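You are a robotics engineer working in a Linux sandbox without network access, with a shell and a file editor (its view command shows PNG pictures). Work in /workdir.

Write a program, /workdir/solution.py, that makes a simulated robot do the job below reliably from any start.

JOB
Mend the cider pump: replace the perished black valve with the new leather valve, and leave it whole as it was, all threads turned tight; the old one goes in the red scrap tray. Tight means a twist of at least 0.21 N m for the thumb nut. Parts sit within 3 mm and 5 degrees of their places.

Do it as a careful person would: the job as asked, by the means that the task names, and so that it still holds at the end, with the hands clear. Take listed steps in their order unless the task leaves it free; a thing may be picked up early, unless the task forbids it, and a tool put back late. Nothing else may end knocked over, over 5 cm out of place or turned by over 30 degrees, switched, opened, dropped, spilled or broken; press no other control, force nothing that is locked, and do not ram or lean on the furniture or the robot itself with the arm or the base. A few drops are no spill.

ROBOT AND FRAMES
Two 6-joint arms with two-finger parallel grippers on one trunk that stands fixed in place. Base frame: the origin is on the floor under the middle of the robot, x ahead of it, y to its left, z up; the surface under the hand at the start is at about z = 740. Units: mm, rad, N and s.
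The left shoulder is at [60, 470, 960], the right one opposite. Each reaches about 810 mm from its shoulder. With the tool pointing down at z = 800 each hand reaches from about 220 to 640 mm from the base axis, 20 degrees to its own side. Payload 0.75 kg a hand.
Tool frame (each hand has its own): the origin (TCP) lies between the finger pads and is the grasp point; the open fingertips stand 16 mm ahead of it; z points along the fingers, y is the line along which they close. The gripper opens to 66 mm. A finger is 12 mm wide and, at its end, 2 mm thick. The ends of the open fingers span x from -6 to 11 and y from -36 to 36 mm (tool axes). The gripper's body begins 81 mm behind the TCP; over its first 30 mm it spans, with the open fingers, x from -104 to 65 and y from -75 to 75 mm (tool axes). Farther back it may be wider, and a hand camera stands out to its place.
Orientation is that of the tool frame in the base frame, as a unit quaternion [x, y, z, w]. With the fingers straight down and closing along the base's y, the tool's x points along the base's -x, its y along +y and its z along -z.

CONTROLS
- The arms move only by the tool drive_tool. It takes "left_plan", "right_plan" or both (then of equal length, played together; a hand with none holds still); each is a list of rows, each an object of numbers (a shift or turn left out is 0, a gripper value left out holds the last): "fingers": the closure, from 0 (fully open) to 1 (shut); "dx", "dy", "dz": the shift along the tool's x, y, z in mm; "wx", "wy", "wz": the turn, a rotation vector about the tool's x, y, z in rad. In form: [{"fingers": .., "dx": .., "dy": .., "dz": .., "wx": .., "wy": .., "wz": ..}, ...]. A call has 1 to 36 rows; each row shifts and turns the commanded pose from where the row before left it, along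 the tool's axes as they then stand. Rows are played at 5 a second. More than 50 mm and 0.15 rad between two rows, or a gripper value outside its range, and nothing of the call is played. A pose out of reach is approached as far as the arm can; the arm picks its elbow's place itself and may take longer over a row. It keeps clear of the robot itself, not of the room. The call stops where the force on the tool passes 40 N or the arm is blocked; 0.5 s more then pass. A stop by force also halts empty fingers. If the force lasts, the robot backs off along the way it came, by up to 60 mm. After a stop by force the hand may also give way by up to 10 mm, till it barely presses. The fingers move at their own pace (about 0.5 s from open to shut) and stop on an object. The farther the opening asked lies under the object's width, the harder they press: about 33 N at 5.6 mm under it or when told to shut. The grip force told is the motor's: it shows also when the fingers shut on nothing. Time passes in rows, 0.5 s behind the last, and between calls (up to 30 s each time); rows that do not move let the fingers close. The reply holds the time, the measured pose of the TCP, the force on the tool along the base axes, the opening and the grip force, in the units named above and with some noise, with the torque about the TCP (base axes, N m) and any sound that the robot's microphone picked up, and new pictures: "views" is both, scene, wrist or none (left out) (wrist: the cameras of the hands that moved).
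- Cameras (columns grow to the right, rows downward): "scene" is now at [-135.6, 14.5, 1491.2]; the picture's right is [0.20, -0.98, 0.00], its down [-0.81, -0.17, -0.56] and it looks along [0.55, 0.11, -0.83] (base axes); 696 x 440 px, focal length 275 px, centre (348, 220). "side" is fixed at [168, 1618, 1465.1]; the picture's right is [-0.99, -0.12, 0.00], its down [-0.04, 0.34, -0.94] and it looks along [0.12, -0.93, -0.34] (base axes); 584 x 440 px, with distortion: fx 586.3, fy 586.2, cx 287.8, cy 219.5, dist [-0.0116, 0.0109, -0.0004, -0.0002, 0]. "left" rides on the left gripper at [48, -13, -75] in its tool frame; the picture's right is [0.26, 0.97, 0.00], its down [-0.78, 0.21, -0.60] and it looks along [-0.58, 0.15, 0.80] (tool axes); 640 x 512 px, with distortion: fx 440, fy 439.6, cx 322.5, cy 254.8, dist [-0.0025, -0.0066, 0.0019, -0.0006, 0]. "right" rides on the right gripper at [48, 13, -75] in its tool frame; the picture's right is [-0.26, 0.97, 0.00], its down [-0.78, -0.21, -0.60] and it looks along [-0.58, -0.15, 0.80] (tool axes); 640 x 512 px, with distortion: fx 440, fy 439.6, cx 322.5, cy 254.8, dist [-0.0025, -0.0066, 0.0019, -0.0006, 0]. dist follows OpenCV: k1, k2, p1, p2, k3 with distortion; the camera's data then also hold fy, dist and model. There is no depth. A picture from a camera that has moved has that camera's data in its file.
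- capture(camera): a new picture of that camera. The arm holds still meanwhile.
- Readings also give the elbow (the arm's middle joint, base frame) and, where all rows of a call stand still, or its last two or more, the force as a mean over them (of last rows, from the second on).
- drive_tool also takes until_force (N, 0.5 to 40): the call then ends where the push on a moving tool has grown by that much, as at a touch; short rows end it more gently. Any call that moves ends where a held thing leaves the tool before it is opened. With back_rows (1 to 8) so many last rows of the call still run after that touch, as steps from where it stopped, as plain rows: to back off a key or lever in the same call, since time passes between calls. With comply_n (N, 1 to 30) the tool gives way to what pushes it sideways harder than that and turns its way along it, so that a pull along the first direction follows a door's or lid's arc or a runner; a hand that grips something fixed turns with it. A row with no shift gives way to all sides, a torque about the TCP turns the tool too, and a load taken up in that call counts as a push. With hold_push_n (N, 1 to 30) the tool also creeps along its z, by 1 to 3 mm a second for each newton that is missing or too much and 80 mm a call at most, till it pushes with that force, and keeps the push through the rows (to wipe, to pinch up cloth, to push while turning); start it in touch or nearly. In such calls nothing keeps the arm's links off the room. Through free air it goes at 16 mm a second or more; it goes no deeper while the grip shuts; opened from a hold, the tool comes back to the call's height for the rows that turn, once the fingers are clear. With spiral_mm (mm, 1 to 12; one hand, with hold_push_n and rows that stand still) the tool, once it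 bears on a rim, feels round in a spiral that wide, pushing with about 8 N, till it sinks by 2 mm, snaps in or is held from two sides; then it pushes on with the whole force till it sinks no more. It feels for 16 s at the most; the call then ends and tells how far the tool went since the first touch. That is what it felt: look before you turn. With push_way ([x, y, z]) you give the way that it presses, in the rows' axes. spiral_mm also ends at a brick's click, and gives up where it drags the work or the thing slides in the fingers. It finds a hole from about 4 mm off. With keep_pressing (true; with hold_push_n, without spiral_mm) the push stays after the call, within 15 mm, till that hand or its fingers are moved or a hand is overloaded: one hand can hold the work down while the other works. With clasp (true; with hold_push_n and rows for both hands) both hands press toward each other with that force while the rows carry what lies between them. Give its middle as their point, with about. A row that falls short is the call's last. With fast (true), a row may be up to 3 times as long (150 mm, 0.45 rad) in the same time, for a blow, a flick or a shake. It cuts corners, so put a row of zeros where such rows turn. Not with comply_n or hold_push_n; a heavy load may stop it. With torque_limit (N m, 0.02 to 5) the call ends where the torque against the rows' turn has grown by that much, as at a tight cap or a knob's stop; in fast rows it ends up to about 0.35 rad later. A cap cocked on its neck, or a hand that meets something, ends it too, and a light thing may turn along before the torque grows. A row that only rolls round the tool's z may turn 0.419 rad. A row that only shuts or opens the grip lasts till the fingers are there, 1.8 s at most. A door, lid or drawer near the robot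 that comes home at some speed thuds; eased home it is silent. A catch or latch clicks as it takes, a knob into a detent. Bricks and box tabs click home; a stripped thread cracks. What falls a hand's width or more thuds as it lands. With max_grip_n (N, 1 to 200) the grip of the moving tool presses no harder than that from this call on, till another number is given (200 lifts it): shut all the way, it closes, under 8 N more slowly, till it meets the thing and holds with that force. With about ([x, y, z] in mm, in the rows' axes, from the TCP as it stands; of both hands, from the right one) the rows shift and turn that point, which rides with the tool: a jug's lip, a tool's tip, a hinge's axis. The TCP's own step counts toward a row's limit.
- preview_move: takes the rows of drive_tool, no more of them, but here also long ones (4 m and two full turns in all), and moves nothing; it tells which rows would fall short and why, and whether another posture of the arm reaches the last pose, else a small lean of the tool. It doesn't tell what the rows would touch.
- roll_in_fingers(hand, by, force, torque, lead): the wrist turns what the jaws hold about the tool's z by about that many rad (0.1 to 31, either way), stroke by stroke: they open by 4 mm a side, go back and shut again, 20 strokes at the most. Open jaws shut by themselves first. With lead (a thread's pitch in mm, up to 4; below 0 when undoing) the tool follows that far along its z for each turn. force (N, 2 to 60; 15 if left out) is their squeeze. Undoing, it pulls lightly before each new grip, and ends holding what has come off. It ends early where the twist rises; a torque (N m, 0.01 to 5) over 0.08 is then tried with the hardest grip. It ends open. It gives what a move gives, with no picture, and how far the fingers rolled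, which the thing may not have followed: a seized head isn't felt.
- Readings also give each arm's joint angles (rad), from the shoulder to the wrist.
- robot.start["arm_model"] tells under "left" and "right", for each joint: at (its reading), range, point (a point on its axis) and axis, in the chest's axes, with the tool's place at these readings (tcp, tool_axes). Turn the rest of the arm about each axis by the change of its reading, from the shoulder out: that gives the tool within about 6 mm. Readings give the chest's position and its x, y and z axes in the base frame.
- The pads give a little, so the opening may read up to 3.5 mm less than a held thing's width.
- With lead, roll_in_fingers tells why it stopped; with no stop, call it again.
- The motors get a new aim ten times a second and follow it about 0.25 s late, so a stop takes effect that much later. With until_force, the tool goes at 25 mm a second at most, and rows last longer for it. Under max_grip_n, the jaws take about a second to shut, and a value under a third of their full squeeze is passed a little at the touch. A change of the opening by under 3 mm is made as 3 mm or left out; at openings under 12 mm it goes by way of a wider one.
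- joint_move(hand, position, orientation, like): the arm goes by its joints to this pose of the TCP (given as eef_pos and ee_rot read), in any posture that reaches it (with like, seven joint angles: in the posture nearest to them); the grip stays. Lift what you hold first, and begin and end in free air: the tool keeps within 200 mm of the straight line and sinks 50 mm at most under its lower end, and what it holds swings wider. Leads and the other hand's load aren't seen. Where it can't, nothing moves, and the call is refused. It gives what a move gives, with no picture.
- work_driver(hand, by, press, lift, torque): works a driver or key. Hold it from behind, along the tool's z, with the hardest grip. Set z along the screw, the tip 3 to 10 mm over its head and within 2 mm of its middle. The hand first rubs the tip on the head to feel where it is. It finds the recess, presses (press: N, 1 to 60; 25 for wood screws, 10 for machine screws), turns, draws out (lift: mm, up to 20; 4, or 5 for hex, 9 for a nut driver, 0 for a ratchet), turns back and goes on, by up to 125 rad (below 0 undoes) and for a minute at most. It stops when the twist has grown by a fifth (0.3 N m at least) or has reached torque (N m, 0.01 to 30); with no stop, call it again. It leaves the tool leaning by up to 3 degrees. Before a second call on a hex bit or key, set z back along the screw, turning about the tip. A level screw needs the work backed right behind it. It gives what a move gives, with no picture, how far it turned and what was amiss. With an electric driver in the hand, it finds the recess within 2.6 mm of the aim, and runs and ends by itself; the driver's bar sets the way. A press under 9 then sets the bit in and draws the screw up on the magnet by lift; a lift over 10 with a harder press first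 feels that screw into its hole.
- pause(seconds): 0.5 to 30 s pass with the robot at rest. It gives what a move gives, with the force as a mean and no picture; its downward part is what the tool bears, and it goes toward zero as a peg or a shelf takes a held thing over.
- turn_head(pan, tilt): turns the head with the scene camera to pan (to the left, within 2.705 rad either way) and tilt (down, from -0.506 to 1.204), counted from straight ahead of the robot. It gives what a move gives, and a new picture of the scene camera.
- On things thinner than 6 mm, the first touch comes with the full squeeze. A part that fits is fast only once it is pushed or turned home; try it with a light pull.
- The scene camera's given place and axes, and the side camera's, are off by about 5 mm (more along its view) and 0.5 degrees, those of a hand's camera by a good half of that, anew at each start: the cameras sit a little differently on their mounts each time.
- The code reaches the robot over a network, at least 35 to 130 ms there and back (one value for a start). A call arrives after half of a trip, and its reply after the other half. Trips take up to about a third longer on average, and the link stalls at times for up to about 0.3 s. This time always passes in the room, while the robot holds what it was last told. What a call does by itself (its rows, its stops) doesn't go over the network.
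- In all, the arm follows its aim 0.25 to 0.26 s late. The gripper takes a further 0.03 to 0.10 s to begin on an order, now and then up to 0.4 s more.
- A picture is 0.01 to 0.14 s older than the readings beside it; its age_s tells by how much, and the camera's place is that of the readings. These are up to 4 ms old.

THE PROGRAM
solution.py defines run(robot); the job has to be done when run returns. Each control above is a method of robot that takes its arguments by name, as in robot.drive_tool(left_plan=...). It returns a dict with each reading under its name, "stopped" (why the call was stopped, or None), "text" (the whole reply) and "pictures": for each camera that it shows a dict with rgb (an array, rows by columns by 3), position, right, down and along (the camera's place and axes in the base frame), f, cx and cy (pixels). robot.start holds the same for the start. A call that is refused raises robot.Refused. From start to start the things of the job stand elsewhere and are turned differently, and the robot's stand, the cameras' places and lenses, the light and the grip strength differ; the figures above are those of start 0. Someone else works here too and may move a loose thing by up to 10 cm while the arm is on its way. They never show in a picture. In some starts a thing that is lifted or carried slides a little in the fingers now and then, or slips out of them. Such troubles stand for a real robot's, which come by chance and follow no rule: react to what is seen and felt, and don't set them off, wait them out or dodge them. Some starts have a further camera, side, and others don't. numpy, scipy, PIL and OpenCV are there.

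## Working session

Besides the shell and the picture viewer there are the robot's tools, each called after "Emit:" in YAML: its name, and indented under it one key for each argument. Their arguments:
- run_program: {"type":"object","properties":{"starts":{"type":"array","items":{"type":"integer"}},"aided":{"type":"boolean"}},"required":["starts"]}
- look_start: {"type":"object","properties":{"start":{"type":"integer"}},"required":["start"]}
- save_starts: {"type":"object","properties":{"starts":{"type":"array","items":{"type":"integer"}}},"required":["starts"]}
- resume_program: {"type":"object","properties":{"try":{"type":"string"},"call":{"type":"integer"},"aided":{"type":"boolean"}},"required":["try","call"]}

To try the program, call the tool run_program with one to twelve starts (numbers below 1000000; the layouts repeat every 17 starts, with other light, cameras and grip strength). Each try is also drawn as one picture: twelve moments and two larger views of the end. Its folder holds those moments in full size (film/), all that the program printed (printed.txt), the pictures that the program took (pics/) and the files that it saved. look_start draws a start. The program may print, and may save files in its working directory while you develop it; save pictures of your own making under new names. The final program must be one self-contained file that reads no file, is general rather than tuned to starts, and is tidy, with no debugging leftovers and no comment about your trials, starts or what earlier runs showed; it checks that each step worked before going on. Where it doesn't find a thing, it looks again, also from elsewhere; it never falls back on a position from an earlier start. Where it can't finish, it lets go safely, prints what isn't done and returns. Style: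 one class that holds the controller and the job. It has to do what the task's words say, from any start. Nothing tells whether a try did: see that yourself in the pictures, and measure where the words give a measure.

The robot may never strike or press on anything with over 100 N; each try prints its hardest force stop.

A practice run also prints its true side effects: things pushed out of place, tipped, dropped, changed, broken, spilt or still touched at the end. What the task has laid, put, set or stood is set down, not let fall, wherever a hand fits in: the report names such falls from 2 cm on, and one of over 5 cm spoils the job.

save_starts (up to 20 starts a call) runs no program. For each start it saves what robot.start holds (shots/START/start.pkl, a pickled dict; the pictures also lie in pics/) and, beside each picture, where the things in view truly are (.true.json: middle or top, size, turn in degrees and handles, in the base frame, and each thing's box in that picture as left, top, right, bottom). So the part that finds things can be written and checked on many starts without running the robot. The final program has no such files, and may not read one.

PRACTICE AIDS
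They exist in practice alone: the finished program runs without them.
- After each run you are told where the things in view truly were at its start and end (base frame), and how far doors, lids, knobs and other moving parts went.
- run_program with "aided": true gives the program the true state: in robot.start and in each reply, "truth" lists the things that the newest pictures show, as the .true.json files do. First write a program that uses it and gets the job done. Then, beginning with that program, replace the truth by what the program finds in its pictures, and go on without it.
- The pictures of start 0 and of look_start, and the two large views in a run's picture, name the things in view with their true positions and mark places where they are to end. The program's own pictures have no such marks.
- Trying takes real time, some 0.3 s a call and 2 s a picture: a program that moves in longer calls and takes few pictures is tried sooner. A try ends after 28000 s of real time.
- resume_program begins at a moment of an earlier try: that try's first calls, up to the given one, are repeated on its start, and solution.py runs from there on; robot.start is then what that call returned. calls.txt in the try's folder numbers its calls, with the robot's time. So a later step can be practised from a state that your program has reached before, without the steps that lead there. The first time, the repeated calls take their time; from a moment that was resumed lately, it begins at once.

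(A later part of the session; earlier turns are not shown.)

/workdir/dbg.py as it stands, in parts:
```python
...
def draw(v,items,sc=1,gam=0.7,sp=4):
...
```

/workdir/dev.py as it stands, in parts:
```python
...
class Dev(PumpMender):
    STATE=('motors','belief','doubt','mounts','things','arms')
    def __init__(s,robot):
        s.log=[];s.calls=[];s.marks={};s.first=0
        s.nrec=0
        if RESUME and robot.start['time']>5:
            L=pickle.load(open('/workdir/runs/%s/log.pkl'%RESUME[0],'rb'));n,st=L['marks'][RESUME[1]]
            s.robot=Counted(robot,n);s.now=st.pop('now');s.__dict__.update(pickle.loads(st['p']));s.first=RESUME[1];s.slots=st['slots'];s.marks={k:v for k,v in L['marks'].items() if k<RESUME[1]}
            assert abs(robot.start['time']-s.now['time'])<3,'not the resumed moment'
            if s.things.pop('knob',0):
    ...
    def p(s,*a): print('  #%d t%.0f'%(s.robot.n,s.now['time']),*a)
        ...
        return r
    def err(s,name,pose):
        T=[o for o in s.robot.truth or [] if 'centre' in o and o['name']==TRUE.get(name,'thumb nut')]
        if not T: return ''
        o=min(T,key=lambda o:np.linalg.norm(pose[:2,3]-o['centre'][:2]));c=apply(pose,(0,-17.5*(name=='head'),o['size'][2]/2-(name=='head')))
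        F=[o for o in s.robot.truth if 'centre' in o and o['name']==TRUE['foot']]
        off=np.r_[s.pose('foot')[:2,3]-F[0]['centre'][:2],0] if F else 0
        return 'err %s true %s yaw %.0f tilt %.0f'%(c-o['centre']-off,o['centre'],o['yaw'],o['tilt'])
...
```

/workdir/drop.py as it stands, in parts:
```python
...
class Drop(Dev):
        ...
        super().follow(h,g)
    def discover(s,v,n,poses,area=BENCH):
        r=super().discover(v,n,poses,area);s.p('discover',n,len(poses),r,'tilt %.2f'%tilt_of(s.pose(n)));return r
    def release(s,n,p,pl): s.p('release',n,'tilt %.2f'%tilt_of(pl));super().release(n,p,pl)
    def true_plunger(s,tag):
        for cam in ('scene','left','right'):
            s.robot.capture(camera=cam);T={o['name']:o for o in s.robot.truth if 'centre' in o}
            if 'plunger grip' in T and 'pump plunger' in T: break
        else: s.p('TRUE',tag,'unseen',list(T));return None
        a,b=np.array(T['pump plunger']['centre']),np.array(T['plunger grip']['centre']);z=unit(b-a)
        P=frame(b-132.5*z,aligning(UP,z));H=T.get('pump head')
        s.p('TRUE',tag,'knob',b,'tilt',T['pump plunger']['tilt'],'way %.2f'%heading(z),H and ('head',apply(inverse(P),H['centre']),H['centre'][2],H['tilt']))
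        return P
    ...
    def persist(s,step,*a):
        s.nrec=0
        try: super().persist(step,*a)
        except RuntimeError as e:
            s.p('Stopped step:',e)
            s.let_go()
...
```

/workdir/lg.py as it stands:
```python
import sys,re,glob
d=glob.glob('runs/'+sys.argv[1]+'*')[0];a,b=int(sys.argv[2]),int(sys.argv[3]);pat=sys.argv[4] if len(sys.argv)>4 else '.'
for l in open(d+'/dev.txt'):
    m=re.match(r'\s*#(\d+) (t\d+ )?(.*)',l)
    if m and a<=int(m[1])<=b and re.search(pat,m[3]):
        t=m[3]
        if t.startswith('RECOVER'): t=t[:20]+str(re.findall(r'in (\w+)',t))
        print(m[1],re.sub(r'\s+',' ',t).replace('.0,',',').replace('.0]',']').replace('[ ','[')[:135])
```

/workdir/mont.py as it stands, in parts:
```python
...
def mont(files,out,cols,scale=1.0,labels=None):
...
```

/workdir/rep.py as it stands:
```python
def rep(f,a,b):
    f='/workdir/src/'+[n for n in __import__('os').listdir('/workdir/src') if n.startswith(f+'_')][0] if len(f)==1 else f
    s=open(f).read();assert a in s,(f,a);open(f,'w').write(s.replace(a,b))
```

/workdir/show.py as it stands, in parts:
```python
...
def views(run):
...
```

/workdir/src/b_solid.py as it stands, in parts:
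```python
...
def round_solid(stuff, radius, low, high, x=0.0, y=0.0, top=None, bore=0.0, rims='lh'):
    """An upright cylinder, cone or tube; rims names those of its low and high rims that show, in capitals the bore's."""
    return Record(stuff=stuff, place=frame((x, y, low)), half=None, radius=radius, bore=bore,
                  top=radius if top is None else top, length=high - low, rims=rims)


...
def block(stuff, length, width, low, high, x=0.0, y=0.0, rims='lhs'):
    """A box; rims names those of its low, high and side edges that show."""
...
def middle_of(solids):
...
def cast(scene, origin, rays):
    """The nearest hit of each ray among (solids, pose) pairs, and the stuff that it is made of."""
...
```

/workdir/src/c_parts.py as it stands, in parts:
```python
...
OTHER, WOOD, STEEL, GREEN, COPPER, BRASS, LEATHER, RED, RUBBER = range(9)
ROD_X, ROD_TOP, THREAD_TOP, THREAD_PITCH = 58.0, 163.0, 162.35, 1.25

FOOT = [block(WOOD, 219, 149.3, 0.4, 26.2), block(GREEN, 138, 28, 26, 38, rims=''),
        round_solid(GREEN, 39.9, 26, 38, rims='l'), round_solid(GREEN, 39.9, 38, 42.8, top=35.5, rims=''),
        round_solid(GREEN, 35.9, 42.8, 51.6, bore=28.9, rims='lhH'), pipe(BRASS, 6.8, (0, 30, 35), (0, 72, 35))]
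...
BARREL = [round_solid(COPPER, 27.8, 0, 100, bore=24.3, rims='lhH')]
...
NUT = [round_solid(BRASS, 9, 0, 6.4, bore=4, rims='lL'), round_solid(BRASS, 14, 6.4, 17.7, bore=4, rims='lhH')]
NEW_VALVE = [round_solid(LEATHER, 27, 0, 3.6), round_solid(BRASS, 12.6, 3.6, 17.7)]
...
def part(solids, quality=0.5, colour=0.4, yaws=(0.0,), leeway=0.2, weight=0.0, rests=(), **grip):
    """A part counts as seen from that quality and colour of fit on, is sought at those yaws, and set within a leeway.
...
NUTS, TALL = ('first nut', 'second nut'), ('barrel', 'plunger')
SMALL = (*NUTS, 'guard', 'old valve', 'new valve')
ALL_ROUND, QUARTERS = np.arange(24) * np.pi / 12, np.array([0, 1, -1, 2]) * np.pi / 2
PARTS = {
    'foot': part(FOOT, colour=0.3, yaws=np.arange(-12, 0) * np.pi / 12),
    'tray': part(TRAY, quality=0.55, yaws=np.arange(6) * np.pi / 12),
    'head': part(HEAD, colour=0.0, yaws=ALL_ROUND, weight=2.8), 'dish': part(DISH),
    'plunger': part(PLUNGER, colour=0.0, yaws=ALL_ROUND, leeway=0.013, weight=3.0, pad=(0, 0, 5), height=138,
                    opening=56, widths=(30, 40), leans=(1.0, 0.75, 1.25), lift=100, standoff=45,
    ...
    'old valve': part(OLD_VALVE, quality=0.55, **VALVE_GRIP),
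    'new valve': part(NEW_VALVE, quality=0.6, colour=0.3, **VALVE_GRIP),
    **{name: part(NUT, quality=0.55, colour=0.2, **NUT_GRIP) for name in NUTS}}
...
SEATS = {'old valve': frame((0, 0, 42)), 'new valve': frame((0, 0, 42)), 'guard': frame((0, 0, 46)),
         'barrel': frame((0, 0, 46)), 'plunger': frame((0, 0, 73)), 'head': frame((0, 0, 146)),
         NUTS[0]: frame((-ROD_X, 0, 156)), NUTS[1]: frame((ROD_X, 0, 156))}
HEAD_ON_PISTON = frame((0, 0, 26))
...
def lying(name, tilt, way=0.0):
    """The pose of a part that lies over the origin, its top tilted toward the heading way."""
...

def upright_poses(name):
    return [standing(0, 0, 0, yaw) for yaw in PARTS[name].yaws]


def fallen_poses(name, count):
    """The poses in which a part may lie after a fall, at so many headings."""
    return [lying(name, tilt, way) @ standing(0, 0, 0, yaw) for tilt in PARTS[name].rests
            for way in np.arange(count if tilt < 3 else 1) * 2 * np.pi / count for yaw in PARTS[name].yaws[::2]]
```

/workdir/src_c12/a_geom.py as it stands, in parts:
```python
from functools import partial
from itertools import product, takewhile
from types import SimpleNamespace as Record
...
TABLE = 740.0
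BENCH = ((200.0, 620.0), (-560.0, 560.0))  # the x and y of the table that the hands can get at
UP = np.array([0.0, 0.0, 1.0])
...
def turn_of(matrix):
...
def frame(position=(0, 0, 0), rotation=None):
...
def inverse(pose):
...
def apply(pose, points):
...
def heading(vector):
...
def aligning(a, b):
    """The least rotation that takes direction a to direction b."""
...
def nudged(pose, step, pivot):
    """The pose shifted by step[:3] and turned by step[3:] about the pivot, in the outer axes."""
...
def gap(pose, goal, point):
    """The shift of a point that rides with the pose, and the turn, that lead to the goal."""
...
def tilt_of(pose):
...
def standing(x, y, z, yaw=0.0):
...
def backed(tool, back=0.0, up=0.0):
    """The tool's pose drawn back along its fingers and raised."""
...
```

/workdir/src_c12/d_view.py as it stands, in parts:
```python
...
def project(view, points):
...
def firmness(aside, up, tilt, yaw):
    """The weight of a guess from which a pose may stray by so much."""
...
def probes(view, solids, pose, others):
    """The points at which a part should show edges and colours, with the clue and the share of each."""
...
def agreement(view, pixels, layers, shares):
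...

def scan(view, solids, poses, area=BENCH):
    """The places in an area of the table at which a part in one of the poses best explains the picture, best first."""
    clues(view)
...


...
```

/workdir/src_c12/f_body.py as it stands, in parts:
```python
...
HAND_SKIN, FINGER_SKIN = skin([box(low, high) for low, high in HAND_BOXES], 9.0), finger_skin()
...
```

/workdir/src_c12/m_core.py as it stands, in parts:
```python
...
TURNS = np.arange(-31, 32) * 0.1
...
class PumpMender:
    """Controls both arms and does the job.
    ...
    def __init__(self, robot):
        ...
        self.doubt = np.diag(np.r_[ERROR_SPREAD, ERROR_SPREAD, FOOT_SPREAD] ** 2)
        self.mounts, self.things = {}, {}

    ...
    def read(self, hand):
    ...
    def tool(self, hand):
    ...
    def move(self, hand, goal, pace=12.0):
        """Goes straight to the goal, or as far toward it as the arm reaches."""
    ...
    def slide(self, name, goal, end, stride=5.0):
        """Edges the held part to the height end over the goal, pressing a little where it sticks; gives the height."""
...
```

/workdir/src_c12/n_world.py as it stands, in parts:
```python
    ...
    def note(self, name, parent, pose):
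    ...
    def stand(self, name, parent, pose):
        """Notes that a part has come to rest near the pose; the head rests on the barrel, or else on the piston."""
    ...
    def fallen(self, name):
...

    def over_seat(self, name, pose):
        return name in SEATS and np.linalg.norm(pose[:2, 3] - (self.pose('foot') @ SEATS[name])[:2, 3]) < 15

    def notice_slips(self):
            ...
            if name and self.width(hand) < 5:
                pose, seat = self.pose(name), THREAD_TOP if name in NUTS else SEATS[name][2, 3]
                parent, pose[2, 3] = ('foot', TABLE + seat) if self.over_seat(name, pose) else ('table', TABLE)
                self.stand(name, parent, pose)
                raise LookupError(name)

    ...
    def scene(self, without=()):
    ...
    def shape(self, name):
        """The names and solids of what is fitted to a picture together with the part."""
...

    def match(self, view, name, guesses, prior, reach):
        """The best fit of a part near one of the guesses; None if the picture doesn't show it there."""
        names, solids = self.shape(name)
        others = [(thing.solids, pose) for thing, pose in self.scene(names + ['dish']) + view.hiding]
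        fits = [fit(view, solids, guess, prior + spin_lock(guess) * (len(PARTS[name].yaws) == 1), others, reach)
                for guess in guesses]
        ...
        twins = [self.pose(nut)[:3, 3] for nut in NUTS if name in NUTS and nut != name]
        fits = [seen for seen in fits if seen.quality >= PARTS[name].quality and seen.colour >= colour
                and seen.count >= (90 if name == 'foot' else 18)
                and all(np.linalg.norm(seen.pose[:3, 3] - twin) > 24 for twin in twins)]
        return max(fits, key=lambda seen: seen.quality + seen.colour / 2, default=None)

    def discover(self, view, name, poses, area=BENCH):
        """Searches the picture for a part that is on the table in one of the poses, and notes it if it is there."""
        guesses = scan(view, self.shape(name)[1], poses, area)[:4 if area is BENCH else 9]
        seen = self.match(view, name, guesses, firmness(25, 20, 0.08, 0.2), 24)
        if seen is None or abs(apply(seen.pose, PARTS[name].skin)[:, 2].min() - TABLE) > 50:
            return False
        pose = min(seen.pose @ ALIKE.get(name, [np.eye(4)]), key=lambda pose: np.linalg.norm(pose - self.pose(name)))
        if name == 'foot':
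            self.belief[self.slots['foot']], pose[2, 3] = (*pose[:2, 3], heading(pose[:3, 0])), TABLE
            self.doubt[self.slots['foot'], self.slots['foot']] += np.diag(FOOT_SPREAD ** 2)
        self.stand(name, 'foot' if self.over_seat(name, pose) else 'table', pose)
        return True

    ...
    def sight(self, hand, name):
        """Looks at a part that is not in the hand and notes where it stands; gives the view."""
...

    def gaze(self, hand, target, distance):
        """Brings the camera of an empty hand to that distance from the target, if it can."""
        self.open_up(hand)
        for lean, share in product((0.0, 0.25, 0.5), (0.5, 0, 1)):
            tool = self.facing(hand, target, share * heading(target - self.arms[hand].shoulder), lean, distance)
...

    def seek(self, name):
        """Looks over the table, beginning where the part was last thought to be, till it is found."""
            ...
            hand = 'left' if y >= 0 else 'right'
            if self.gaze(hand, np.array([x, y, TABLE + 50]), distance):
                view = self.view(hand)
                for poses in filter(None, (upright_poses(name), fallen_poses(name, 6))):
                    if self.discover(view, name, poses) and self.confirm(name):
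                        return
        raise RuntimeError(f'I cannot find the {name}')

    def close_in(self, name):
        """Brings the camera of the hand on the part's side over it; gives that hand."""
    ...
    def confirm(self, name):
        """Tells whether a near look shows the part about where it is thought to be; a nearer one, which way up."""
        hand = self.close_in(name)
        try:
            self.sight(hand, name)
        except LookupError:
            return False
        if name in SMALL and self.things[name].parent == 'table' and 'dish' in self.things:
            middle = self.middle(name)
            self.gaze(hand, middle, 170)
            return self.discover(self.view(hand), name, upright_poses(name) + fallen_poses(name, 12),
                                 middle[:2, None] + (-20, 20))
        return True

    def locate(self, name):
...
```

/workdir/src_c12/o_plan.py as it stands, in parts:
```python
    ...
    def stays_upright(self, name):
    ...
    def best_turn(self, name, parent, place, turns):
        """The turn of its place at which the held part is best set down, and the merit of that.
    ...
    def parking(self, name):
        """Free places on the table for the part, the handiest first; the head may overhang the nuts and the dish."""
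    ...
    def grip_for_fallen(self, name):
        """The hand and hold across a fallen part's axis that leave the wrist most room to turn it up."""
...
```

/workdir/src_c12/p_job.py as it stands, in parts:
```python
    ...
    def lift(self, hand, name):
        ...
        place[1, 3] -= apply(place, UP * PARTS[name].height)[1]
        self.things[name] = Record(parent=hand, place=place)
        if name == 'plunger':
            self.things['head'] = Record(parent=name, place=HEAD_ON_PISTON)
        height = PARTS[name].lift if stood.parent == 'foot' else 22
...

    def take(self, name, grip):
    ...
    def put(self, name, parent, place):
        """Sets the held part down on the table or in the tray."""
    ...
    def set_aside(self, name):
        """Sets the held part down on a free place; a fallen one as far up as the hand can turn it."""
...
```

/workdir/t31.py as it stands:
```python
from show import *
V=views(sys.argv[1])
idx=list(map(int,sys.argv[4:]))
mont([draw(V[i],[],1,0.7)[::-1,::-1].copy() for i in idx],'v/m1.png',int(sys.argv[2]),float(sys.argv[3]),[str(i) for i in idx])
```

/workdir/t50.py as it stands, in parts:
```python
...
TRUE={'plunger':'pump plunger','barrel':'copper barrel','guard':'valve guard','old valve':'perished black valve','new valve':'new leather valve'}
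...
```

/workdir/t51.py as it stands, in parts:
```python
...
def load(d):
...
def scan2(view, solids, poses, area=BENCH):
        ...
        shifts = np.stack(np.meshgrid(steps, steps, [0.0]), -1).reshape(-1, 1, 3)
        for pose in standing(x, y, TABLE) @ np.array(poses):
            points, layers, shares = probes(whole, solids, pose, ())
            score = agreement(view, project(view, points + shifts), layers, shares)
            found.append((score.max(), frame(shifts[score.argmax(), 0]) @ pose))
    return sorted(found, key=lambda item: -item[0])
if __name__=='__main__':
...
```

```bash
cd /workdir && python3 - <<'EOF'
from rep import rep
rep('b','''rims names those of its low and high rims that show, in capitals the bore's."""''','''rims names its low and high rims that show, the bore's in capitals."""''')
rep('c','''def upright_poses(name):
    return [standing(0, 0, 0, yaw) for yaw in PARTS[name].yaws]


def fallen_poses(name, count):
    """The poses in which a part may lie after a fall, at so many headings."""
    return [lying(name, tilt, way) @ standing(0, 0, 0, yaw) for tilt in PARTS[name].rests
            for way in np.arange(count if tilt < 3 else 1) * 2 * np.pi / count for yaw in PARTS[name].yaws[::2]]
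''','''def resting_poses(name, tilt, count):
    """The poses in which a part may rest at a tilt, at so many headings."""
    return [lying(name, tilt, way) @ standing(0, 0, 0, yaw)
            for way in np.arange(count if 0 < tilt < 3 else 1) * 2 * np.pi / count for yaw in PARTS[name].yaws]
''')
rep('c',"ROD_X, ROD_TOP, THREAD_TOP, THREAD_PITCH = 58.0,","BOARD_TOP, ROD_X, ROD_TOP, THREAD_TOP, THREAD_PITCH = 26.2, 58.0,")
rep('c',"block(WOOD, 219, 149.3, 0.4, 26.2)","block(WOOD, 219, 149.3, 0.4, BOARD_TOP)")
rep('c',"part(NEW_VALVE, quality=0.6, colour=0.3,","part(NEW_VALVE, quality=0.6, colour=0.12,")
rep('d','''def scan(view, solids, poses, area=BENCH):
    """The places in an area of the table at which a part in one of the poses best explains the picture, best first."""''',
'''def scan(view, solids, poses, area, floor):
    """The places in an area at which a part in one of the poses best explains the picture, best first.

    floor gives the height on which the part would rest at each of some points."""''')
rep('d','''        for pose in standing(x, y, TABLE) @ np.array(poses):
            points, layers, shares = probes(whole, solids, pose, ())
            score = agreement(view, project(view, points + shifts), layers, shares)
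            found.append((score.max(), frame(shifts[score.argmax(), 0]) @ pose))
''','''        heights = floor(shifts[:, 0] + (x, y, 0))
        for z, pose in product(set(heights), poses):
            pose, level_shifts = standing(x, y, z) @ pose, shifts[heights == z]
            points, layers, shares = probes(whole, solids, pose, ())
            score = agreement(view, project(view, points + level_shifts), layers, shares)
            found.append((score.max(), frame(level_shifts[score.argmax(), 0]) @ pose))
''')
rep('m',"self.mounts, self.things = {}, {}","self.mounts, self.things, self.handled = {}, {}, set()")
rep('n','''    def over_seat(self, name, pose):
        return name in SEATS and np.linalg.norm(pose[:2, 3] - (self.pose('foot') @ SEATS[name])[:2, 3]) < 15
''','''    def near_seat(self, name, pose):
        return name in SEATS and np.linalg.norm((pose - self.pose('foot') @ SEATS[name])[:3, 3] / (15, 15, 30)) < 1

    def floor(self, name, points):
        """The height on which the part would rest at each point; only a handled one can be on the pump's board."""
        over = (np.abs(apply(inverse(self.pose('foot')), points))[..., :2] < FOOT[0].half[:2]).all(-1)
        return TABLE + BOARD_TOP * over * (name in self.handled)
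''')
rep('n','''                pose, seat = self.pose(name), THREAD_TOP if name in NUTS else SEATS[name][2, 3]
                parent, pose[2, 3] = ('foot', TABLE + seat) if self.over_seat(name, pose) else ('table', TABLE)
                self.stand(name, parent, pose)
''','''                pose = self.pose(name)
                pose[2, 3] = TABLE + (THREAD_TOP if name in NUTS else SEATS[name][2, 3])
                if not self.near_seat(name, pose):
                    pose[2, 3] = self.floor(name, pose[:3, 3])
                self.stand(name, 'foot' if self.near_seat(name, pose) else 'table', pose)
''')
rep('n','''    def match(self, view, name, guesses, prior, reach):
        """The best fit of a part near one of the guesses; None if the picture doesn't show it there."""
        names, solids = self.shape(name)
        others = [(thing.solids, pose) for thing, pose in self.scene(names + ['dish']) + view.hiding]
        fits''','''    def screens(self, view, name):
        """What may hide the part in the picture."""
        return [(thing.solids, pose) for thing, pose in self.scene(self.shape(name)[0] + ['dish']) + view.hiding]

    def match(self, view, name, guesses, prior, reach):
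        """The fit near one of the guesses that explains most of the picture; None if it doesn't show the part."""
        solids, others = self.shape(name)[1], self.screens(view, name)
        fits''')
rep('n','''        fits = [seen for seen in fits if seen.quality >= PARTS[name].quality and seen.colour >= colour
                and seen.count >= (90 if name == 'foot' else 18)
                and all(np.linalg.norm(seen.pose[:3, 3] - twin) > 24 for twin in twins)]
        return max(fits, key=lambda seen: seen.quality + seen.colour / 2, default=None)

    def discover(self, view, name, poses, area=BENCH):
        """Searches the picture for a part that is on the table in one of the poses, and notes it if it is there."""
        guesses = scan(view, self.shape(name)[1], poses, area)[:4 if area is BENCH else 9]
        seen = self.match(view, name, guesses, firmness(25, 20, 0.08, 0.2), 24)
''','''        fits = [seen for seen in fits if seen.quality >= PARTS[name].quality
                and (seen.colour >= colour or name in NUTS and seen.quality > 0.8)
                and seen.count >= (90 if name == 'foot' else 18)
                and all(np.linalg.norm(seen.pose[:3, 3] - twin) > 24 for twin in twins)]
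        return max(fits, key=lambda seen: (seen.quality - 0.45) * seen.count * (1 + seen.colour), default=None)

    def discover(self, view, name, area=BENCH):
        """Searches an area of the table for a part and notes it, if it is there; a handled one may have fallen."""
        solids, eye, handled, guesses = self.shape(name)[1], view.pose[:3, 3], name in self.handled, []
        for tilt in (0.0, *PARTS[name].rests * handled):
            poses = resting_poses(name, tilt, 12 if np.ptp(area[0]) < 50 else 6)
            places = scan(view, solids, poses, area, partial(self.floor, name))
            rays = np.reshape([apply(place, UP * PARTS[name].top / 2) - eye for place in places], (-1, 3))
            guesses += list(compress(places, cast(self.screens(view, name), eye, rays)[0] > 1))[:4]
        seen = self.match(view, name, guesses, firmness(25, 20, 0.04 if handled else 0.08, 0.2), 24)
''')
rep('n',"self.stand(name, 'foot' if self.over_seat(name, pose) else 'table', pose)\n        return True","self.stand(name, 'foot' if self.near_seat(name, pose) else 'table', pose)\n        return True")
rep('a',"import product, takewhile","import compress, product, takewhile")
rep('n','''    def gaze(self, hand, target, distance):''','''    def gaze(self, hand, target, distance, leans=(0.0, 0.25, 0.5)):''')
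rep('n',"product((0.0, 0.25, 0.5), (0.5, 0, 1)):","product(leans, (0.5, 0, 1)):")
rep('n','''            if self.gaze(hand, np.array([x, y, TABLE + 50]), distance):
                view = self.view(hand)
                for poses in filter(None, (upright_poses(name), fallen_poses(name, 6))):
                    if self.discover(view, name, poses) and self.confirm(name):
                        return
''','''            looking = self.gaze(hand, np.array([x, y, TABLE + 50]), distance)
            if looking and self.discover(self.view(hand), name) and self.confirm(name):
                return
''')
rep('n','''        """Tells whether a near look shows the part about where it is thought to be; a nearer one, which way up."""
        hand = self.close_in(name)
        try:
            self.sight(hand, name)
        except LookupError:
            return False
        if name in SMALL and self.things[name].parent == 'table' and 'dish' in self.things:
            middle = self.middle(name)
            self.gaze(hand, middle, 170)
            return self.discover(self.view(hand), name, upright_poses(name) + fallen_poses(name, 12),
                                 middle[:2, None] + (-20, 20))
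        return True
''','''        """Tells whether a near look shows the part about where it is thought to be; a nearer one, which way up."""
        hand = self.close_in(name)
        if name in self.handled - set(TALL) and self.things[name].parent == 'table':
            if not self.discover(self.view(hand), name, self.middle(name)[:2, None] + (-90, 90)):
                return False
            self.gaze(hand, self.middle(name), 180, (0.35, 0.15, 0))
            return self.discover(self.view(hand), name, self.middle(name)[:2, None] + (-20, 20))
        try:
            self.sight(hand, name)
        except LookupError:
            return False
        return True
''')
rep('c','''SMALL = (*NUTS, 'guard', 'old valve', 'new valve')
''','')
rep('p','''        self.things[name] = Record(parent=hand, place=place)
''','''        self.things[name] = Record(parent=hand, place=place)
        self.handled.add(name)
''')
s=open('dev.py').read()
s=s.replace("STATE=('motors','belief','doubt','mounts','things','arms')","STATE=('motors','belief','doubt','mounts','things','arms','handled')").replace("        s.nrec=0\n","        s.nrec=0;s.handled=set()\n")
s=s.replace("    def err(s,name,pose):","    def discover(s,v,n,area=BENCH):\n        r=super().discover(v,n,area);s.p('discover',n,int(np.ptp(area[0])),r,'tilt %.2f'%tilt_of(s.pose(n)));return r\n    def release(s,n,p,pl): s.p('release',n,'tilt %.2f'%tilt_of(pl));super().release(n,p,pl)\n    def err(s,name,pose):")
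open('dev.py','w').write(s)
s=open('drop.py').read()
i=s.index("    def discover(");j=s.index("    def true_plunger");open('drop.py','w').write(s[:i]+s[j:])
EOF
grep -n "SMALL\|over_seat\|upright_poses\|fallen_poses" src/*.py mock*.py dev.py; python3 lg.py 043_start114 440 480 'barrel|DROP|STOP' | cut -c1-130 | head -24
```

```text
441 v76 barrel BAD q0.55 c0.54 n98 d [7.1 4.1 1.5] tilt 89.7 err [-4.3 -0.4 0.2] true [289, -238, 768] yaw -175 tilt 90
441 v76 barrel BAD q0.58 c0.55 n98 d [7.1 4.1 2.7] tilt 89.3 err [-5. -0.6 1.7] true [289, -238, 768] yaw -175 tilt 90
443 v77 barrel BAD q0.57 c0.00 n80 d [550.6 -139.6 767.3] tilt 3.1 err [263.3 93.9 49.3] true [289, -238, 768] yaw -175 tilt 90
443 discover barrel 1 False tilt 1.57
443 v77 barrel BAD q0.56 c0.48 n109 d [293.7 -282.2 769.4] tilt 91.1 err [-8.6 1.1 0.5] true [289, -238, 768] yaw -175 tilt 90
443 discover barrel 6 False tilt 1.57
445 v78 barrel BAD q0.29 c0.65 n104 d [276.1 -242. 720.7] tilt 2.5 err [-14.4 -9.1 2.7] true [289, -238, 768] yaw -175 tilt 90
445 discover barrel 1 False tilt 1.57
445 v78 barrel BAD q0.50 c0.74 n107 d [305.1 -283.8 761.7] tilt 92.1 err [0.2 -1.3 -8.1] true [289, -238, 768] yaw -175 tilt 90
445 discover barrel 6 False tilt 1.57
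447 v79 barrel BAD q0.35 c0.40 n110 d [259.1 -269.2 741.7] tilt 5.5 err [-35.3 -34. 23.5] true [289, -238, 768] yaw -175 tilt 90
447 discover barrel 1 False tilt 1.57
447 v79 barrel BAD q0.55 c0.55 n44 d [302.2 -284.9 764.3] tilt 88.2 err [-7.6 -4.4 -2.1] true [289, -238, 768] yaw -175 tilt 90
447 discover barrel 6 False tilt 1.57
449 v80 barrel BAD q0.74 c0.00 n90 d [357.1 15.1 765. ] tilt 4.6 err [64.1 247.8 46.9] true [289, -238, 768] yaw -175 tilt 90
449 discover barrel 1 False tilt 1.57
449 v80 barrel BAD q0.65 c0.00 n78 d [330.7 6.5 784.2] tilt 88.4 err [62.9 196.4 17.6] true [289, -238, 768] yaw -175 tilt 90
449 discover barrel 6 False tilt 1.57
452 v81 barrel BAD q0.55 c0.00 n72 d [355.5 40.7 735.5] tilt 2.9 err [63.5 276.4 17.4] true [289, -238, 768] yaw -175 tilt 90
452 discover barrel 1 False tilt 1.57
452 v81 barrel BAD q0.67 c0.00 n92 d [268.9 113.5 788.2] tilt 85.5 err [0.2 303.1 24.1] true [289, -238, 768] yaw -175 tilt 90
452 discover barrel 6 False tilt 1.57
455 v82 barrel BAD q0.43 c0.63 n40 d [281.4 -264.4 735. ] tilt 4.3 err [-7.9 -33.2 16.9] true [289, -238, 768] yaw -175 tilt 90
455 discover barrel 1 False tilt 1.57
```

```bash
cd /workdir && OMP_NUM_THREADS=1 python3 - <<'EOF'
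from show import *
ims=[]
for r,idx in (('043_start114',(76,78,36)),('043_start116',(50,52)),('043_start106',())):
    V=views(r)
    for i in idx:
        v=V[i];f=[f for f in v.fits if f[0]=='barrel'][-1:]
        ims.append(draw(v,[(BARREL,v.pose@inverse(x[3])@x[2]) for x in f],1,0.7,7)[::-1,::-1].copy())
mont(ims,'v/m1.png',3,.7,['']*6)
EOF
python3 ev.py 043_start106 043_start116 | grep -i "^4 \|^==" | cut -c1-400
```

```text
== runs/043_start106
4 barrel #338 DROP GRIP#369 rel0.00 
== runs/043_start116
4 barrel #348 DROP d1:0.0 FAIL(I cannot find the barrel #421) 
```

View /workdir/v/m1.png

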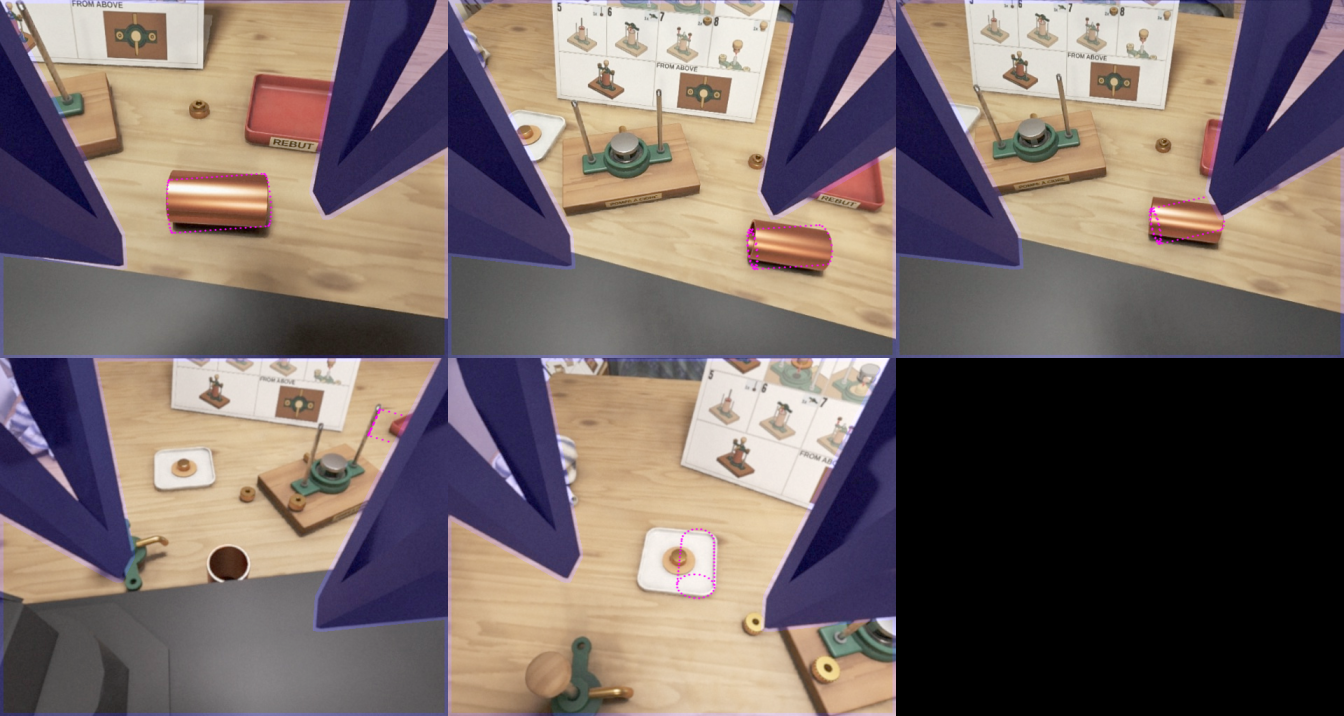

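```bash
cd /workdir && python3 - <<'EOF'
from rep import rep
rep('c','''def resting_poses(name, tilt, count):
    """The poses in which a part may rest at a tilt, at so many headings."""
    return [lying(name, tilt, way) @ standing(0, 0, 0, yaw)
            for way in np.arange(count if 0 < tilt < 3 else 1) * 2 * np.pi / count for yaw in PARTS[name].yaws]
''','''def resting_poses(name, tilt, count):
    """The poses in which a part may rest at a tilt, at so many headings; a tilted head rests on ear and spout."""
    yaws = (0.77, 2.37) if tilt and name == 'plunger' else PARTS[name].yaws
    return [lying(name, tilt, way) @ standing(0, 0, 0, yaw)
            for way in np.arange(count if 0 < tilt < 3 else 1) * 2 * np.pi / count for yaw in yaws]
''')
rep('c',"gates=[(68, 7, -2, 'foot')]),","gates=[(68, 7, -2, 'foot')], rests=(0.72,), waist=138),")
rep('n',"12 if np.ptp(area[0]) < 50 else 6)","13 if name in TALL or np.ptp(area[0]) < 50 else 7)")
rep('n',"if name in self.handled - set(TALL) and self.things[name].parent == 'table':","if name in self.handled and self.things[name].parent == 'table' and not self.stays_upright(name):")
rep('n',"self.gaze(hand, self.middle(name), 180, (0.35, 0.15, 0))","self.gaze(hand, self.middle(name), 165 + PARTS[name].top, (0.35, 0.15, 0))")
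rep('n','''            self.stand_up(name)
            raise LookupError(name)
''','''            self.stand_up(name)
            raise LookupError(name)
''')
rep('m','''FALLEN_LEANS = [(-0.6, 1), (-0.45, 1), (-0.85, -1), (-0.3, 1), (-0.6, -1), (-0.15, 1), (0, 1), (-0.3, -1), (0, -1),
                (0.3, 1), (0.3, -1)]''','''FALLEN_LEANS = [(-0.74, 1), (-0.6, 1), (-0.45, 1), (-0.85, -1), (-0.3, 1), (-0.6, -1), (-0.15, 1), (0, 1), (-0.3, -1),
                (0, -1), (0.3, 1), (0.3, -1)]''')
rep('o',"tools = [backed(tool, max(0, 3.5 - low) / np.cos(lean)) for tool in tools]","tools = [backed(tool, max(6 - PARTS[name].pad[2], (3.5 - low) / np.cos(lean))) for tool in tools]")
rep('p','''    def put(self, name, parent, place):
        """Sets the held part down on the table or in the tray."""''','''    def put(self, name, parent, place, depth=14):
        """Sets the held part down on the table or in the tray, feeling for them down to a depth under the place."""''')
rep('p',"if self.slide(name, goal, -14) > 9:","if self.slide(name, goal, -depth) > 9:")
rep('p','''        """Sets the held part down on a free place; a fallen one as far up as the hand can turn it."""
        hold, now = inverse(self.things[name].place), tilt_of(self.pose(name)) * self.fallen(name)
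        for tilt in [*np.arange(0, min(now, 0.3 if name in TALL else np.pi), 0.15), now]:
            lie = lying(name, tilt) @ standing(0, 0, 0, -heading(hold[:3, 2]))
            if tilt == now or apply(lie @ hold, HAND_SKIN)[:, 2].min() > 8:
                for enough, spot in product((0.85, 0.4), self.parking(name)[:None if tilt == now else 25]):
                    if self.best_turn(name, 'table', spot @ lie, TURNS)[1] > enough:
                        return self.put(name, 'table', spot @ lie)
        raise RuntimeError(f'there is no room for the {name}')

    def stand_up(self, name):
        self.take(name, self.grip_for_fallen(name))
        self.set_aside(name)
''','''        """Sets the held part down on a free place; a fallen one as far up as the hand can turn it.

        A valve can't stand on its rim, and the hand turns it past that point only a little over the table."""
        hold, now = inverse(self.things[name].place), tilt_of(self.pose(name)) * self.fallen(name)
        for tilt in [*np.arange(0, min(now, 0.3 if name in TALL else np.pi), 0.1), now]:
            over = 18 * (name in VALVES and 0 < tilt < now)
            lie = backed(lying(name, tilt), up=over) @ standing(0, 0, 0, -heading(hold[:3, 2]))
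            if tilt == now or apply(lie @ hold, HAND_SKIN)[:, 2].min() > 7:
                for enough, spot in product((0.85, 0.4), self.parking(name)[:None if tilt == now else 25]):
                    if self.best_turn(name, 'table', spot @ lie, TURNS)[1] > enough:
                        return self.put(name, 'table', spot @ lie, 0 if over else 14)
        raise RuntimeError(f'there is no room for the {name}')

    def stand_up(self, name):
        """Takes up a fallen part and sets it down again; the plunger swings upright as it hangs by its knob."""
        grip = self.grip_for_fallen(name)
        self.take(name, grip)
        if name == 'plunger':
            self.move(grip.hand, backed(self.tool(grip.hand), up=60), pace=7)
            pose = self.pose(name)
            swing = np.r_[0, 0, 0, turn_of(aligning(pose[:3, 2], UP))]
            self.note(name, grip.hand, nudged(pose, swing, apply(pose, UP * PARTS[name].waist)))
        self.set_aside(name)
        if name == 'plunger':
            self.seek(name)
''')
rep('c',"NUTS, TALL = ('first nut', 'second nut'), ('barrel', 'plunger')","NUTS, VALVES, TALL = ('first nut', 'second nut'), ('old valve', 'new valve'), ('barrel', 'plunger')")
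rep('o','''        if tilt_of(place) > 1.1:''','''        if tilt_of(place) > 1.25:''')
EOF
cat > t55.py <<'EOF'
# offline test of discover on logged views
from t51 import *
import re
for _f in sorted(glob.glob('/workdir/src/[m-p]_*.py')): globals().setdefault('SRC',[]).append(open(_f).read())
exec(''.join(SRC))
def mk(v,n):
    m=PumpMender.__new__(PumpMender);m.things={};m.handled={n}
    for k,p in v.world.items(): m.things[k]=Record(parent='table',place=p.copy())
    if v.parents.get('head')=='plunger' or n=='plunger': m.things['head']=Record(parent='plunger',place=HEAD_ON_PISTON)
    return m
def test(v,n,t,area,tag):
    m=mk(v,n);t0=time.time();got=[];old=m.match
    m.match=lambda *a:(got.append(old(*a)),got[-1])[1]
    ok=m.discover(v,n,*area);s=got[0]
    print(tag,n,t['tilt'],'->',('%s tilt %.0f q%.2f c%.2f n%d'%((m.middle(n)-t['centre']).round(),np.degrees(tilt_of(m.pose(n))),s.quality,s.colour,s.count)) if ok else 'none','%.0fs'%(time.time()-t0),flush=True)
if __name__=='__main__':
  if sys.argv[1]=='p':
    for d in sorted(glob.glob('runs/043_*')):
        L=open(d+'/dev.txt').read();m=re.search(r'#(\d+) t\d+ TRUE fell knob.*tilt (\d+)',L)
        if not m or int(m[2])<20: continue
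        for i,v in enumerate(views(d[5:])):
            T=[o for o in v.truth if o['name']=='pump plunger' and 'centre' in o]
            if int(m[1])<int(v.tag[1:])<int(m[1])+10 and T and v.width>60: test(v,'plunger',T[0],[np.array(T[0]['centre'])[:2,None]+(-85,95)],d[14:]+' v%d %s'%(i,T[0]['centre']))
  else:
    want={('114','barrel'):(36,76,78),('111','first nut'):(17,19),('111','second nut'):(45,54,60),('115','second nut'):(31,36),('109','guard'):(53,56),('105','guard'):(69,70,80),('109','new valve'):(129,133),('118','new valve'):(111,113),('106','second nut'):(27,29,40,43)}
    for d in D:
        if d['i'] in want.get((d['run'][9:],d['name']),()): test(load(d),d['name'],d['t'],[np.array(d['t']['centre'])[:2,None]+(-15,25)] if d['near'] else [],d['run'][9:]+' v%d'%d['i'])
EOF
export OMP_NUM_THREADS=1; python3 t55.py p > m0.txt 2>&1 & python3 t55.py x > m1.txt 2>&1; wait; cat m0.txt m1.txt | tr -s ' '
```

```text
104 v132 [204.0, 266.0, 802.0] plunger 36 -> [-8. 9. 5.] tilt 41 q0.55 c0.26 n143 6s
104 v133 [204.0, 266.0, 802.0] plunger 36 -> none 6s
104 v134 [204.0, 266.0, 802.0] plunger 36 -> none 7s
104 v135 [204.0, 266.0, 802.0] plunger 36 -> none 5s
111 v167 [226.0, 389.0, 797.0] plunger 46 -> [-11. -2. 8.] tilt 41 q0.56 c0.53 n150 6s
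111 v168 [226.0, 389.0, 797.0] plunger 46 -> none 4s
114 v133 [379.0, 389.0, 797.0] plunger 46 -> [ 3. 1. 17.] tilt 41 q0.64 c0.64 n234 6s
114 v134 [379.0, 389.0, 797.0] plunger 46 -> [ 5. 1. 16.] tilt 41 q0.55 c0.65 n305 6s
114 v135 [379.0, 389.0, 797.0] plunger 46 -> [ 6. -0. 15.] tilt 41 q0.51 c0.63 n416 7s
114 v136 [379.0, 389.0, 797.0] plunger 46 -> none 5s
115 v138 [290.0, -236.0, 801.0] plunger 38 -> none 6s
115 v139 [290.0, -236.0, 801.0] plunger 38 -> none 6s
115 v140 [290.0, -236.0, 801.0] plunger 38 -> none 8s
115 v141 [290.0, -236.0, 801.0] plunger 38 -> [-57. 90. 25.] tilt 0 q0.67 c0.39 n28 5s
118 v138 [216.0, -350.0, 799.0] plunger 43 -> [-5. -0. 9.] tilt 41 q0.67 c0.57 n152 6s
118 v139 [216.0, -350.0, 799.0] plunger 43 -> [-6. 0. 10.] tilt 41 q0.74 c0.61 n175 6s
118 v140 [216.0, -350.0, 799.0] plunger 43 -> [-4. -0. 9.] tilt 41 q0.71 c0.65 n198 7s
118 v141 [216.0, -350.0, 799.0] plunger 43 -> none 6s
105 v69 guard 96 -> none 4s
105 v70 guard 96 -> [-6. 4. 10.] tilt 90 q0.79 c1.00 n120 19s
105 v80 guard 96 -> [-2. 2. 3.] tilt 90 q0.76 c1.00 n129 20s
106 v27 second nut 90 -> [-5. 7. 0.] tilt 90 q0.80 c0.76 n46 21s
106 v29 second nut 90 -> [-6. 8. -1.] tilt 90 q0.83 c0.78 n44 18s
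106 v40 second nut 180 -> [-5. 4. -0.] tilt 180 q0.81 c0.75 n142 3s
106 v43 second nut 180 -> [-5. 4. 0.] tilt 180 q0.86 c0.74 n126 3s
109 v53 guard 91 -> none 19s
109 v56 guard 91 -> none 17s
109 v129 new valve 180 -> [10. -9. -8.] tilt 180 q0.95 c0.21 n46 3s
109 v133 new valve 180 -> [ 4. -8. 0.] tilt 180 q0.84 c0.15 n133 1s
111 v17 first nut 90 -> none 18s
111 v19 first nut 90 -> [-5. -0. -2.] tilt 90 q0.89 c0.20 n42 18s
111 v45 second nut 90 -> [-98. 185. 6.] tilt 90 q0.63 c0.67 n46 22s
111 v54 second nut 90 -> [-50. 365. 1.] tilt 90 q0.75 c0.69 n40 17s
111 v60 second nut 90 -> [-98. 187. 4.] tilt 180 q0.65 c0.60 n58 23s
114 v36 barrel 90 -> [-1. 5. 2.] tilt 90 q0.97 c0.58 n76 17s
114 v78 barrel 90 -> [ 0. 4. -2.] tilt 90 q0.93 c0.78 n87 17s
115 v31 second nut 90 -> [ 5. -289. -5.] tilt 90 q0.92 c0.43 n45 22s
115 v36 second nut 90 -> [-7. 2. 3.] tilt 52 q0.77 c0.56 n36 21s
118 v111 new valve 180 -> none 3s
118 v113 new valve 180 -> none 3s
```

```bash
cd /workdir && python3 ev.py 043_start112 043_start109 043_start102 043_start115 043_start118 | grep "^[67] \|^==" | cut -c1-330; python3 lg.py 043_start112 640 700 'valve|RECOVER|settle|STOP' | cut -c1-110 | head -24
```

```text
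== runs/043_start112
6 old valve #518 DROPw d14:3.1 d14:3.1 
7 new valve #561 DROP d7:2.3 d14:3.1 GRIP#600 d14:3.1 GRIP#608 d7:2.3 d14:3.1 GRIP#624 d14:3.1 GRIP#632 d14:3.1 GRIP#640 d14:3.1 GRIP#648 FAIL(dev limit #651) 
== runs/043_start109
6 old valve #423 DROPw d14:0.0 d14:3.1 GRIP#470 R(centre #493) d14:0.0 d14:3.1 GRIP#506 R(centre #529) d14:3.1 GRIP#534 R(centre #558) d14:0.0 d14:3.1 GRIP#571 R(centre #595) d14:3.1 GRIP#600 rel1.50 R(centre #649) d14:3.1 GRIP#654 rel1.50 R(centre #677) FAIL(dev limit #677) 
7 new valve #679 DROP d14:0.0 STOP(slip #731) d7:3.1 d7:3.1 d1:0.0 d7:3.1 d1:0.0 d7:3.1 d7:3.1 d1:0.0 d7:2.3 d7:2.3 FAIL(I cannot find the new valve #808) 
== runs/043_start102
6 old valve #435 DROPw d1:0.0 d14:3.1 GRIP#478 STOP(slip #495) d1:0.0 d14:3.1 d14:3.1 
7 new valve #513 DROP d1:0.0 d7:3.1 d1:0.0 d7:2.3 d1:0.0 d7:3.1 d1:0.0 d7:2.3 d1:0.0 d7:2.3 d1:0.0 d7:3.1 FAIL(I cannot find the new valve #629) 
== runs/043_start115
6 old valve #432 DROP rel0.00 
7 new valve #523 DROP d14:3.1 GRIP#554 rel1.50 d7:3.1 d14:3.1 GRIP#589 STOP(slip #601) d14:3.1 GRIP#607 rel1.50 d7:3.1 d14:3.1 GRIP#641 d14:3.1 GRIP#649 rel1.50 d7:3.1 d14:3.1 GRIP#684 rel1.50 FAIL(dev limit #709) 
== runs/043_start118
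6 old valve #440 DROP d7:2.3 d7:2.3 d7:2.3 d7:2.3 d7:2.3 d14:2.3 FAIL(I cannot get at the fallen old valve #519) 
7 new valve #521 DROP d1:0.0 d1:0.0 FAIL(I cannot find the new valve #594) 
640 v128 new valve ok q0.76 c0.35 n134 d [363. 321.1 756.3] tilt 178.2 err [2.1 0.7 -1.7] true [359, 323, 749]
640 discover new valve 14 True tilt 3.14
640 take new valve left lean 2.54 merit 1.00 to FALLEN 3.14 way 0.33
643 v129 new valve BAD q0.74 c0.03 n131 d [-2.3 0.7 -1.3] tilt 179.0 err [-0.6 1.2 -3.1] true [359, 323, 749] 
643 v129 new valve BAD q0.73 c0.02 n126 d [-2.3 0.7 -2. ] tilt 177.0 err [-0.8 0.9 -3.7] true [359, 323, 749] 
643 RECOVER new valve ['['drive', 'notice_slips']
646 v130 new valve ok q0.73 c0.70 n79 d [2.1 -0.6 -3.2] tilt 179.6 err [3.9 0. -4.9] true [359, 323, 749] yaw 
648 v131 new valve ok q0.72 c0.35 n133 d [362.5 321.1 757.4] tilt 179.0 err [1.4 0.7 -0.6] true [359, 323, 749
648 discover new valve 14 True tilt 3.14
648 take new valve left lean 2.54 merit 1.00 to FALLEN 3.14 way 0.39
651 v132 new valve BAD q0.73 c0.04 n134 d [-1.7 0.3 -2.1] tilt 178.9 err [-0.6 0.8 -2.8] true [359, 323, 749] 
651 v132 new valve BAD q0.78 c0.04 n130 d [-1.7 0.2 -2.8] tilt 177.1 err [-0.8 0.5 -3.4] true [359, 323, 749] 
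651 RECOVER new valve ['['drive', 'notice_slips']
662 settle x0 [-0.3 -0.1 -0.4] [0. 0.2 -0.2]
667 settle x3 [-0.1 0. -0.8] [0.8 -0.6 0.7]
```

```bash
cd /workdir && python3 lg.py 043_start109 468 530 'valve|RECOVER|settle|STOP|went' | cut -c1-125 | head -24; python3 lg.py 043_start115 586 604 | cut -c1-125
```

```text
468 v77 old valve ok q0.95 c0.62 n109 d [-0.3 -0.1 -0.1] tilt 0.1 err [-0. -0.8 -1. ] true [462, -36, 749] yaw -149 tilt 0
469 went right [419.8 -51.4 818.2] off [0.9 -1.2 -0.3] 3s
470 v78 old valve ok q0.91 c0.70 n123 d [461.4 -44.4 743.6] tilt 179.3 err [-0.3 -0.8 -14.4] true [462, -36, 749] yaw -149 ti
470 discover old valve 14 True tilt 3.14
470 take old valve right lean 2.54 merit 1.00 to FALLEN 3.14 way -2.54
472 went right [453.1 -80.1 791.7] off [1.6 -0.9 2.1] 6s
473 v79 old valve ok q0.93 c0.39 n135 d [-0.7 0.1 0.4] tilt 179.4 err [-0.9 -0.6 -14. ] true [462, -36, 749] yaw -149 tilt 0
474 settle x0 [0.2 1. 0.6] [0.2 -0.1 0.2]
475 v80 old valve ok q0.89 c0.33 n149 d [-0.2 0.3 -0.1] tilt 179.9 err [-1. -0.3 -14.1] true [462, -36, 749] yaw -149 tilt 0
484 settle x8 [-4. 2. -4.8] [-1.1 0.1 0.4]
493 settle x8 [-4.3 1.2 -5.2] [-1.5 -0.2 0.1]
493 RECOVER old valve ['['approach', 'centre']
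495 went right [361.3 -59.7 898.8] off [-4.7 3.5 -7.2] 6s
496 v81 old valve ok q0.98 c0.83 n81 d [1.4 -0.4 -1. ] tilt 179.7 err [0.3 -0.7 -15.2] true [462, -36, 749] yaw -149 tilt 0
497 went right [420.1 -51.4 804.4] off [2.3 0.3 0.6] 3s
498 v82 old valve ok q0.89 c0.77 n189 d [461.9 -44.7 739.3] tilt 0.8 err [0.1 -1. -0.7] true [462, -36, 749] yaw -149 tilt 0
498 discover old valve 14 True tilt 0.00
499 went right [367.3 -171. 1098.1] off [2. 0.2 1.7] 6s
501 went right [456.7 -169.9 912.3] off [-0.8 1.5 0.6] 7s
503 went right [362.6 -60.3 912. ] off [-1. 0.4 0.8] 3s
504 v85 old valve ok q0.95 c0.57 n108 d [0.1 0.4 -0.3] tilt 0.1 err [0.4 -0.7 -1. ] true [462, -36, 749] yaw -149 tilt 0
505 went right [420.2 -51.3 818.3] off [0. 1.2 -0.1] 3s
506 v86 old valve ok q0.92 c0.78 n124 d [461.3 -44.8 743.6] tilt 179.5 err [-0.3 -1.2 -14.4] true [462, -36, 749] yaw -149 ti
506 discover old valve 14 True tilt 3.14
586 went left [266.5 385.5 903.8] off [0.1 -2.4 0.7] 12s
587 v101 new valve ok q0.84 c0.98 n81 d [-4.6 -1.5 4.5] tilt 179.7 err [2.8 1. -4.8] true [364, 397, 749] yaw 79 tilt 180
588 went left [319.9 393.7 815.3] off [-1. 1.4 -0.3] 3s
589 v102 new valve ok q0.86 c0.76 n133 d [362.2 399.5 755.3] tilt 178.6 err [2.1 0. -2.7] true [364, 397, 749] yaw 79 tilt 18
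589 discover new valve 14 True tilt 3.14
589 take new valve left lean 2.54 merit 1.00 to FALLEN 3.14 way 0.44
591 went left [368.4 435.6 803.4] off [-0.5 0.6 0.7] 5s
592 v103 new valve ok q0.92 c0.30 n136 d [-2.6 -3.2 -1.3] tilt 179.0 err [-0.8 -3.4 -4. ] true [364, 397, 749] yaw 79 tilt 18
593 settle x0 [-1.9 -0.2 -0.6] [-0.3 0.3 -0. ]
594 v104 new valve ok q0.92 c0.39 n143 d [0.2 1. 1. ] tilt 178.9 err [-0.6 -2.4 -3. ] true [364, 397, 749] yaw 79 tilt 180
597 settle x2 [0.5 -0.8 -0.6] [-0.3 -0.2 0.1]
599 clamp left new valve 52.8 33.1
601 STOP stopped in row 1 (left hand): the held thing left the tool; the commanded pose is now the measured one
601 RECOVER new valve ['['drive', 'notice_slips']
604 went left [254.9 382.5 895. ] off [-1.3 1.9 -1.1] 5s
```

```bash
cd /workdir && python3 - <<'EOF'
from rep import rep
rep('n',"and (seen.colour >= colour or name in NUTS and seen.quality > 0.8)","and (seen.colour >= colour or tilt_of(seen.pose) > 2.5 and seen.quality > 0.7)")
rep('n',"""        return max(fits, key=lambda seen: (seen.quality - 0.45) * seen.count * (1 + seen.colour), default=None)
""","""        return max(fits, default=None, key=lambda seen: (seen.quality - 0.45) * seen.count * (1 + seen.colour)
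                   * np.exp(-(seen.rise / 20) ** 2))
""")
rep('d',"""    points, layers, _ = probes(view, solids, best.pose, others)
""","""    best.rise = gap(guess, best.pose, middle_of(solids))[2]
    points, layers, _ = probes(view, solids, best.pose, others)
""")
rep('c',"part(NEW_VALVE, quality=0.6, colour=0.12,","part(NEW_VALVE, quality=0.6, colour=0.25,")
rep('c',"part(NUT, quality=0.55, colour=0.2,","part(NUT, quality=0.55, colour=0.15,")
EOF
OMP_NUM_THREADS=1 python3 t31.py 043_start115 4 0.5 138 139 140 141 && cp v/m1.png v/m2.png && OMP_NUM_THREADS=1 python3 t31.py 043_start118 4 0.5 111 139 140 141 && python3 -c "
import cv2,numpy as np
cv2.imwrite('v/m1.png',np.vstack([cv2.imread('v/m2.png'),cv2.imread('v/m1.png')]))"
```

```text
(no output)
```

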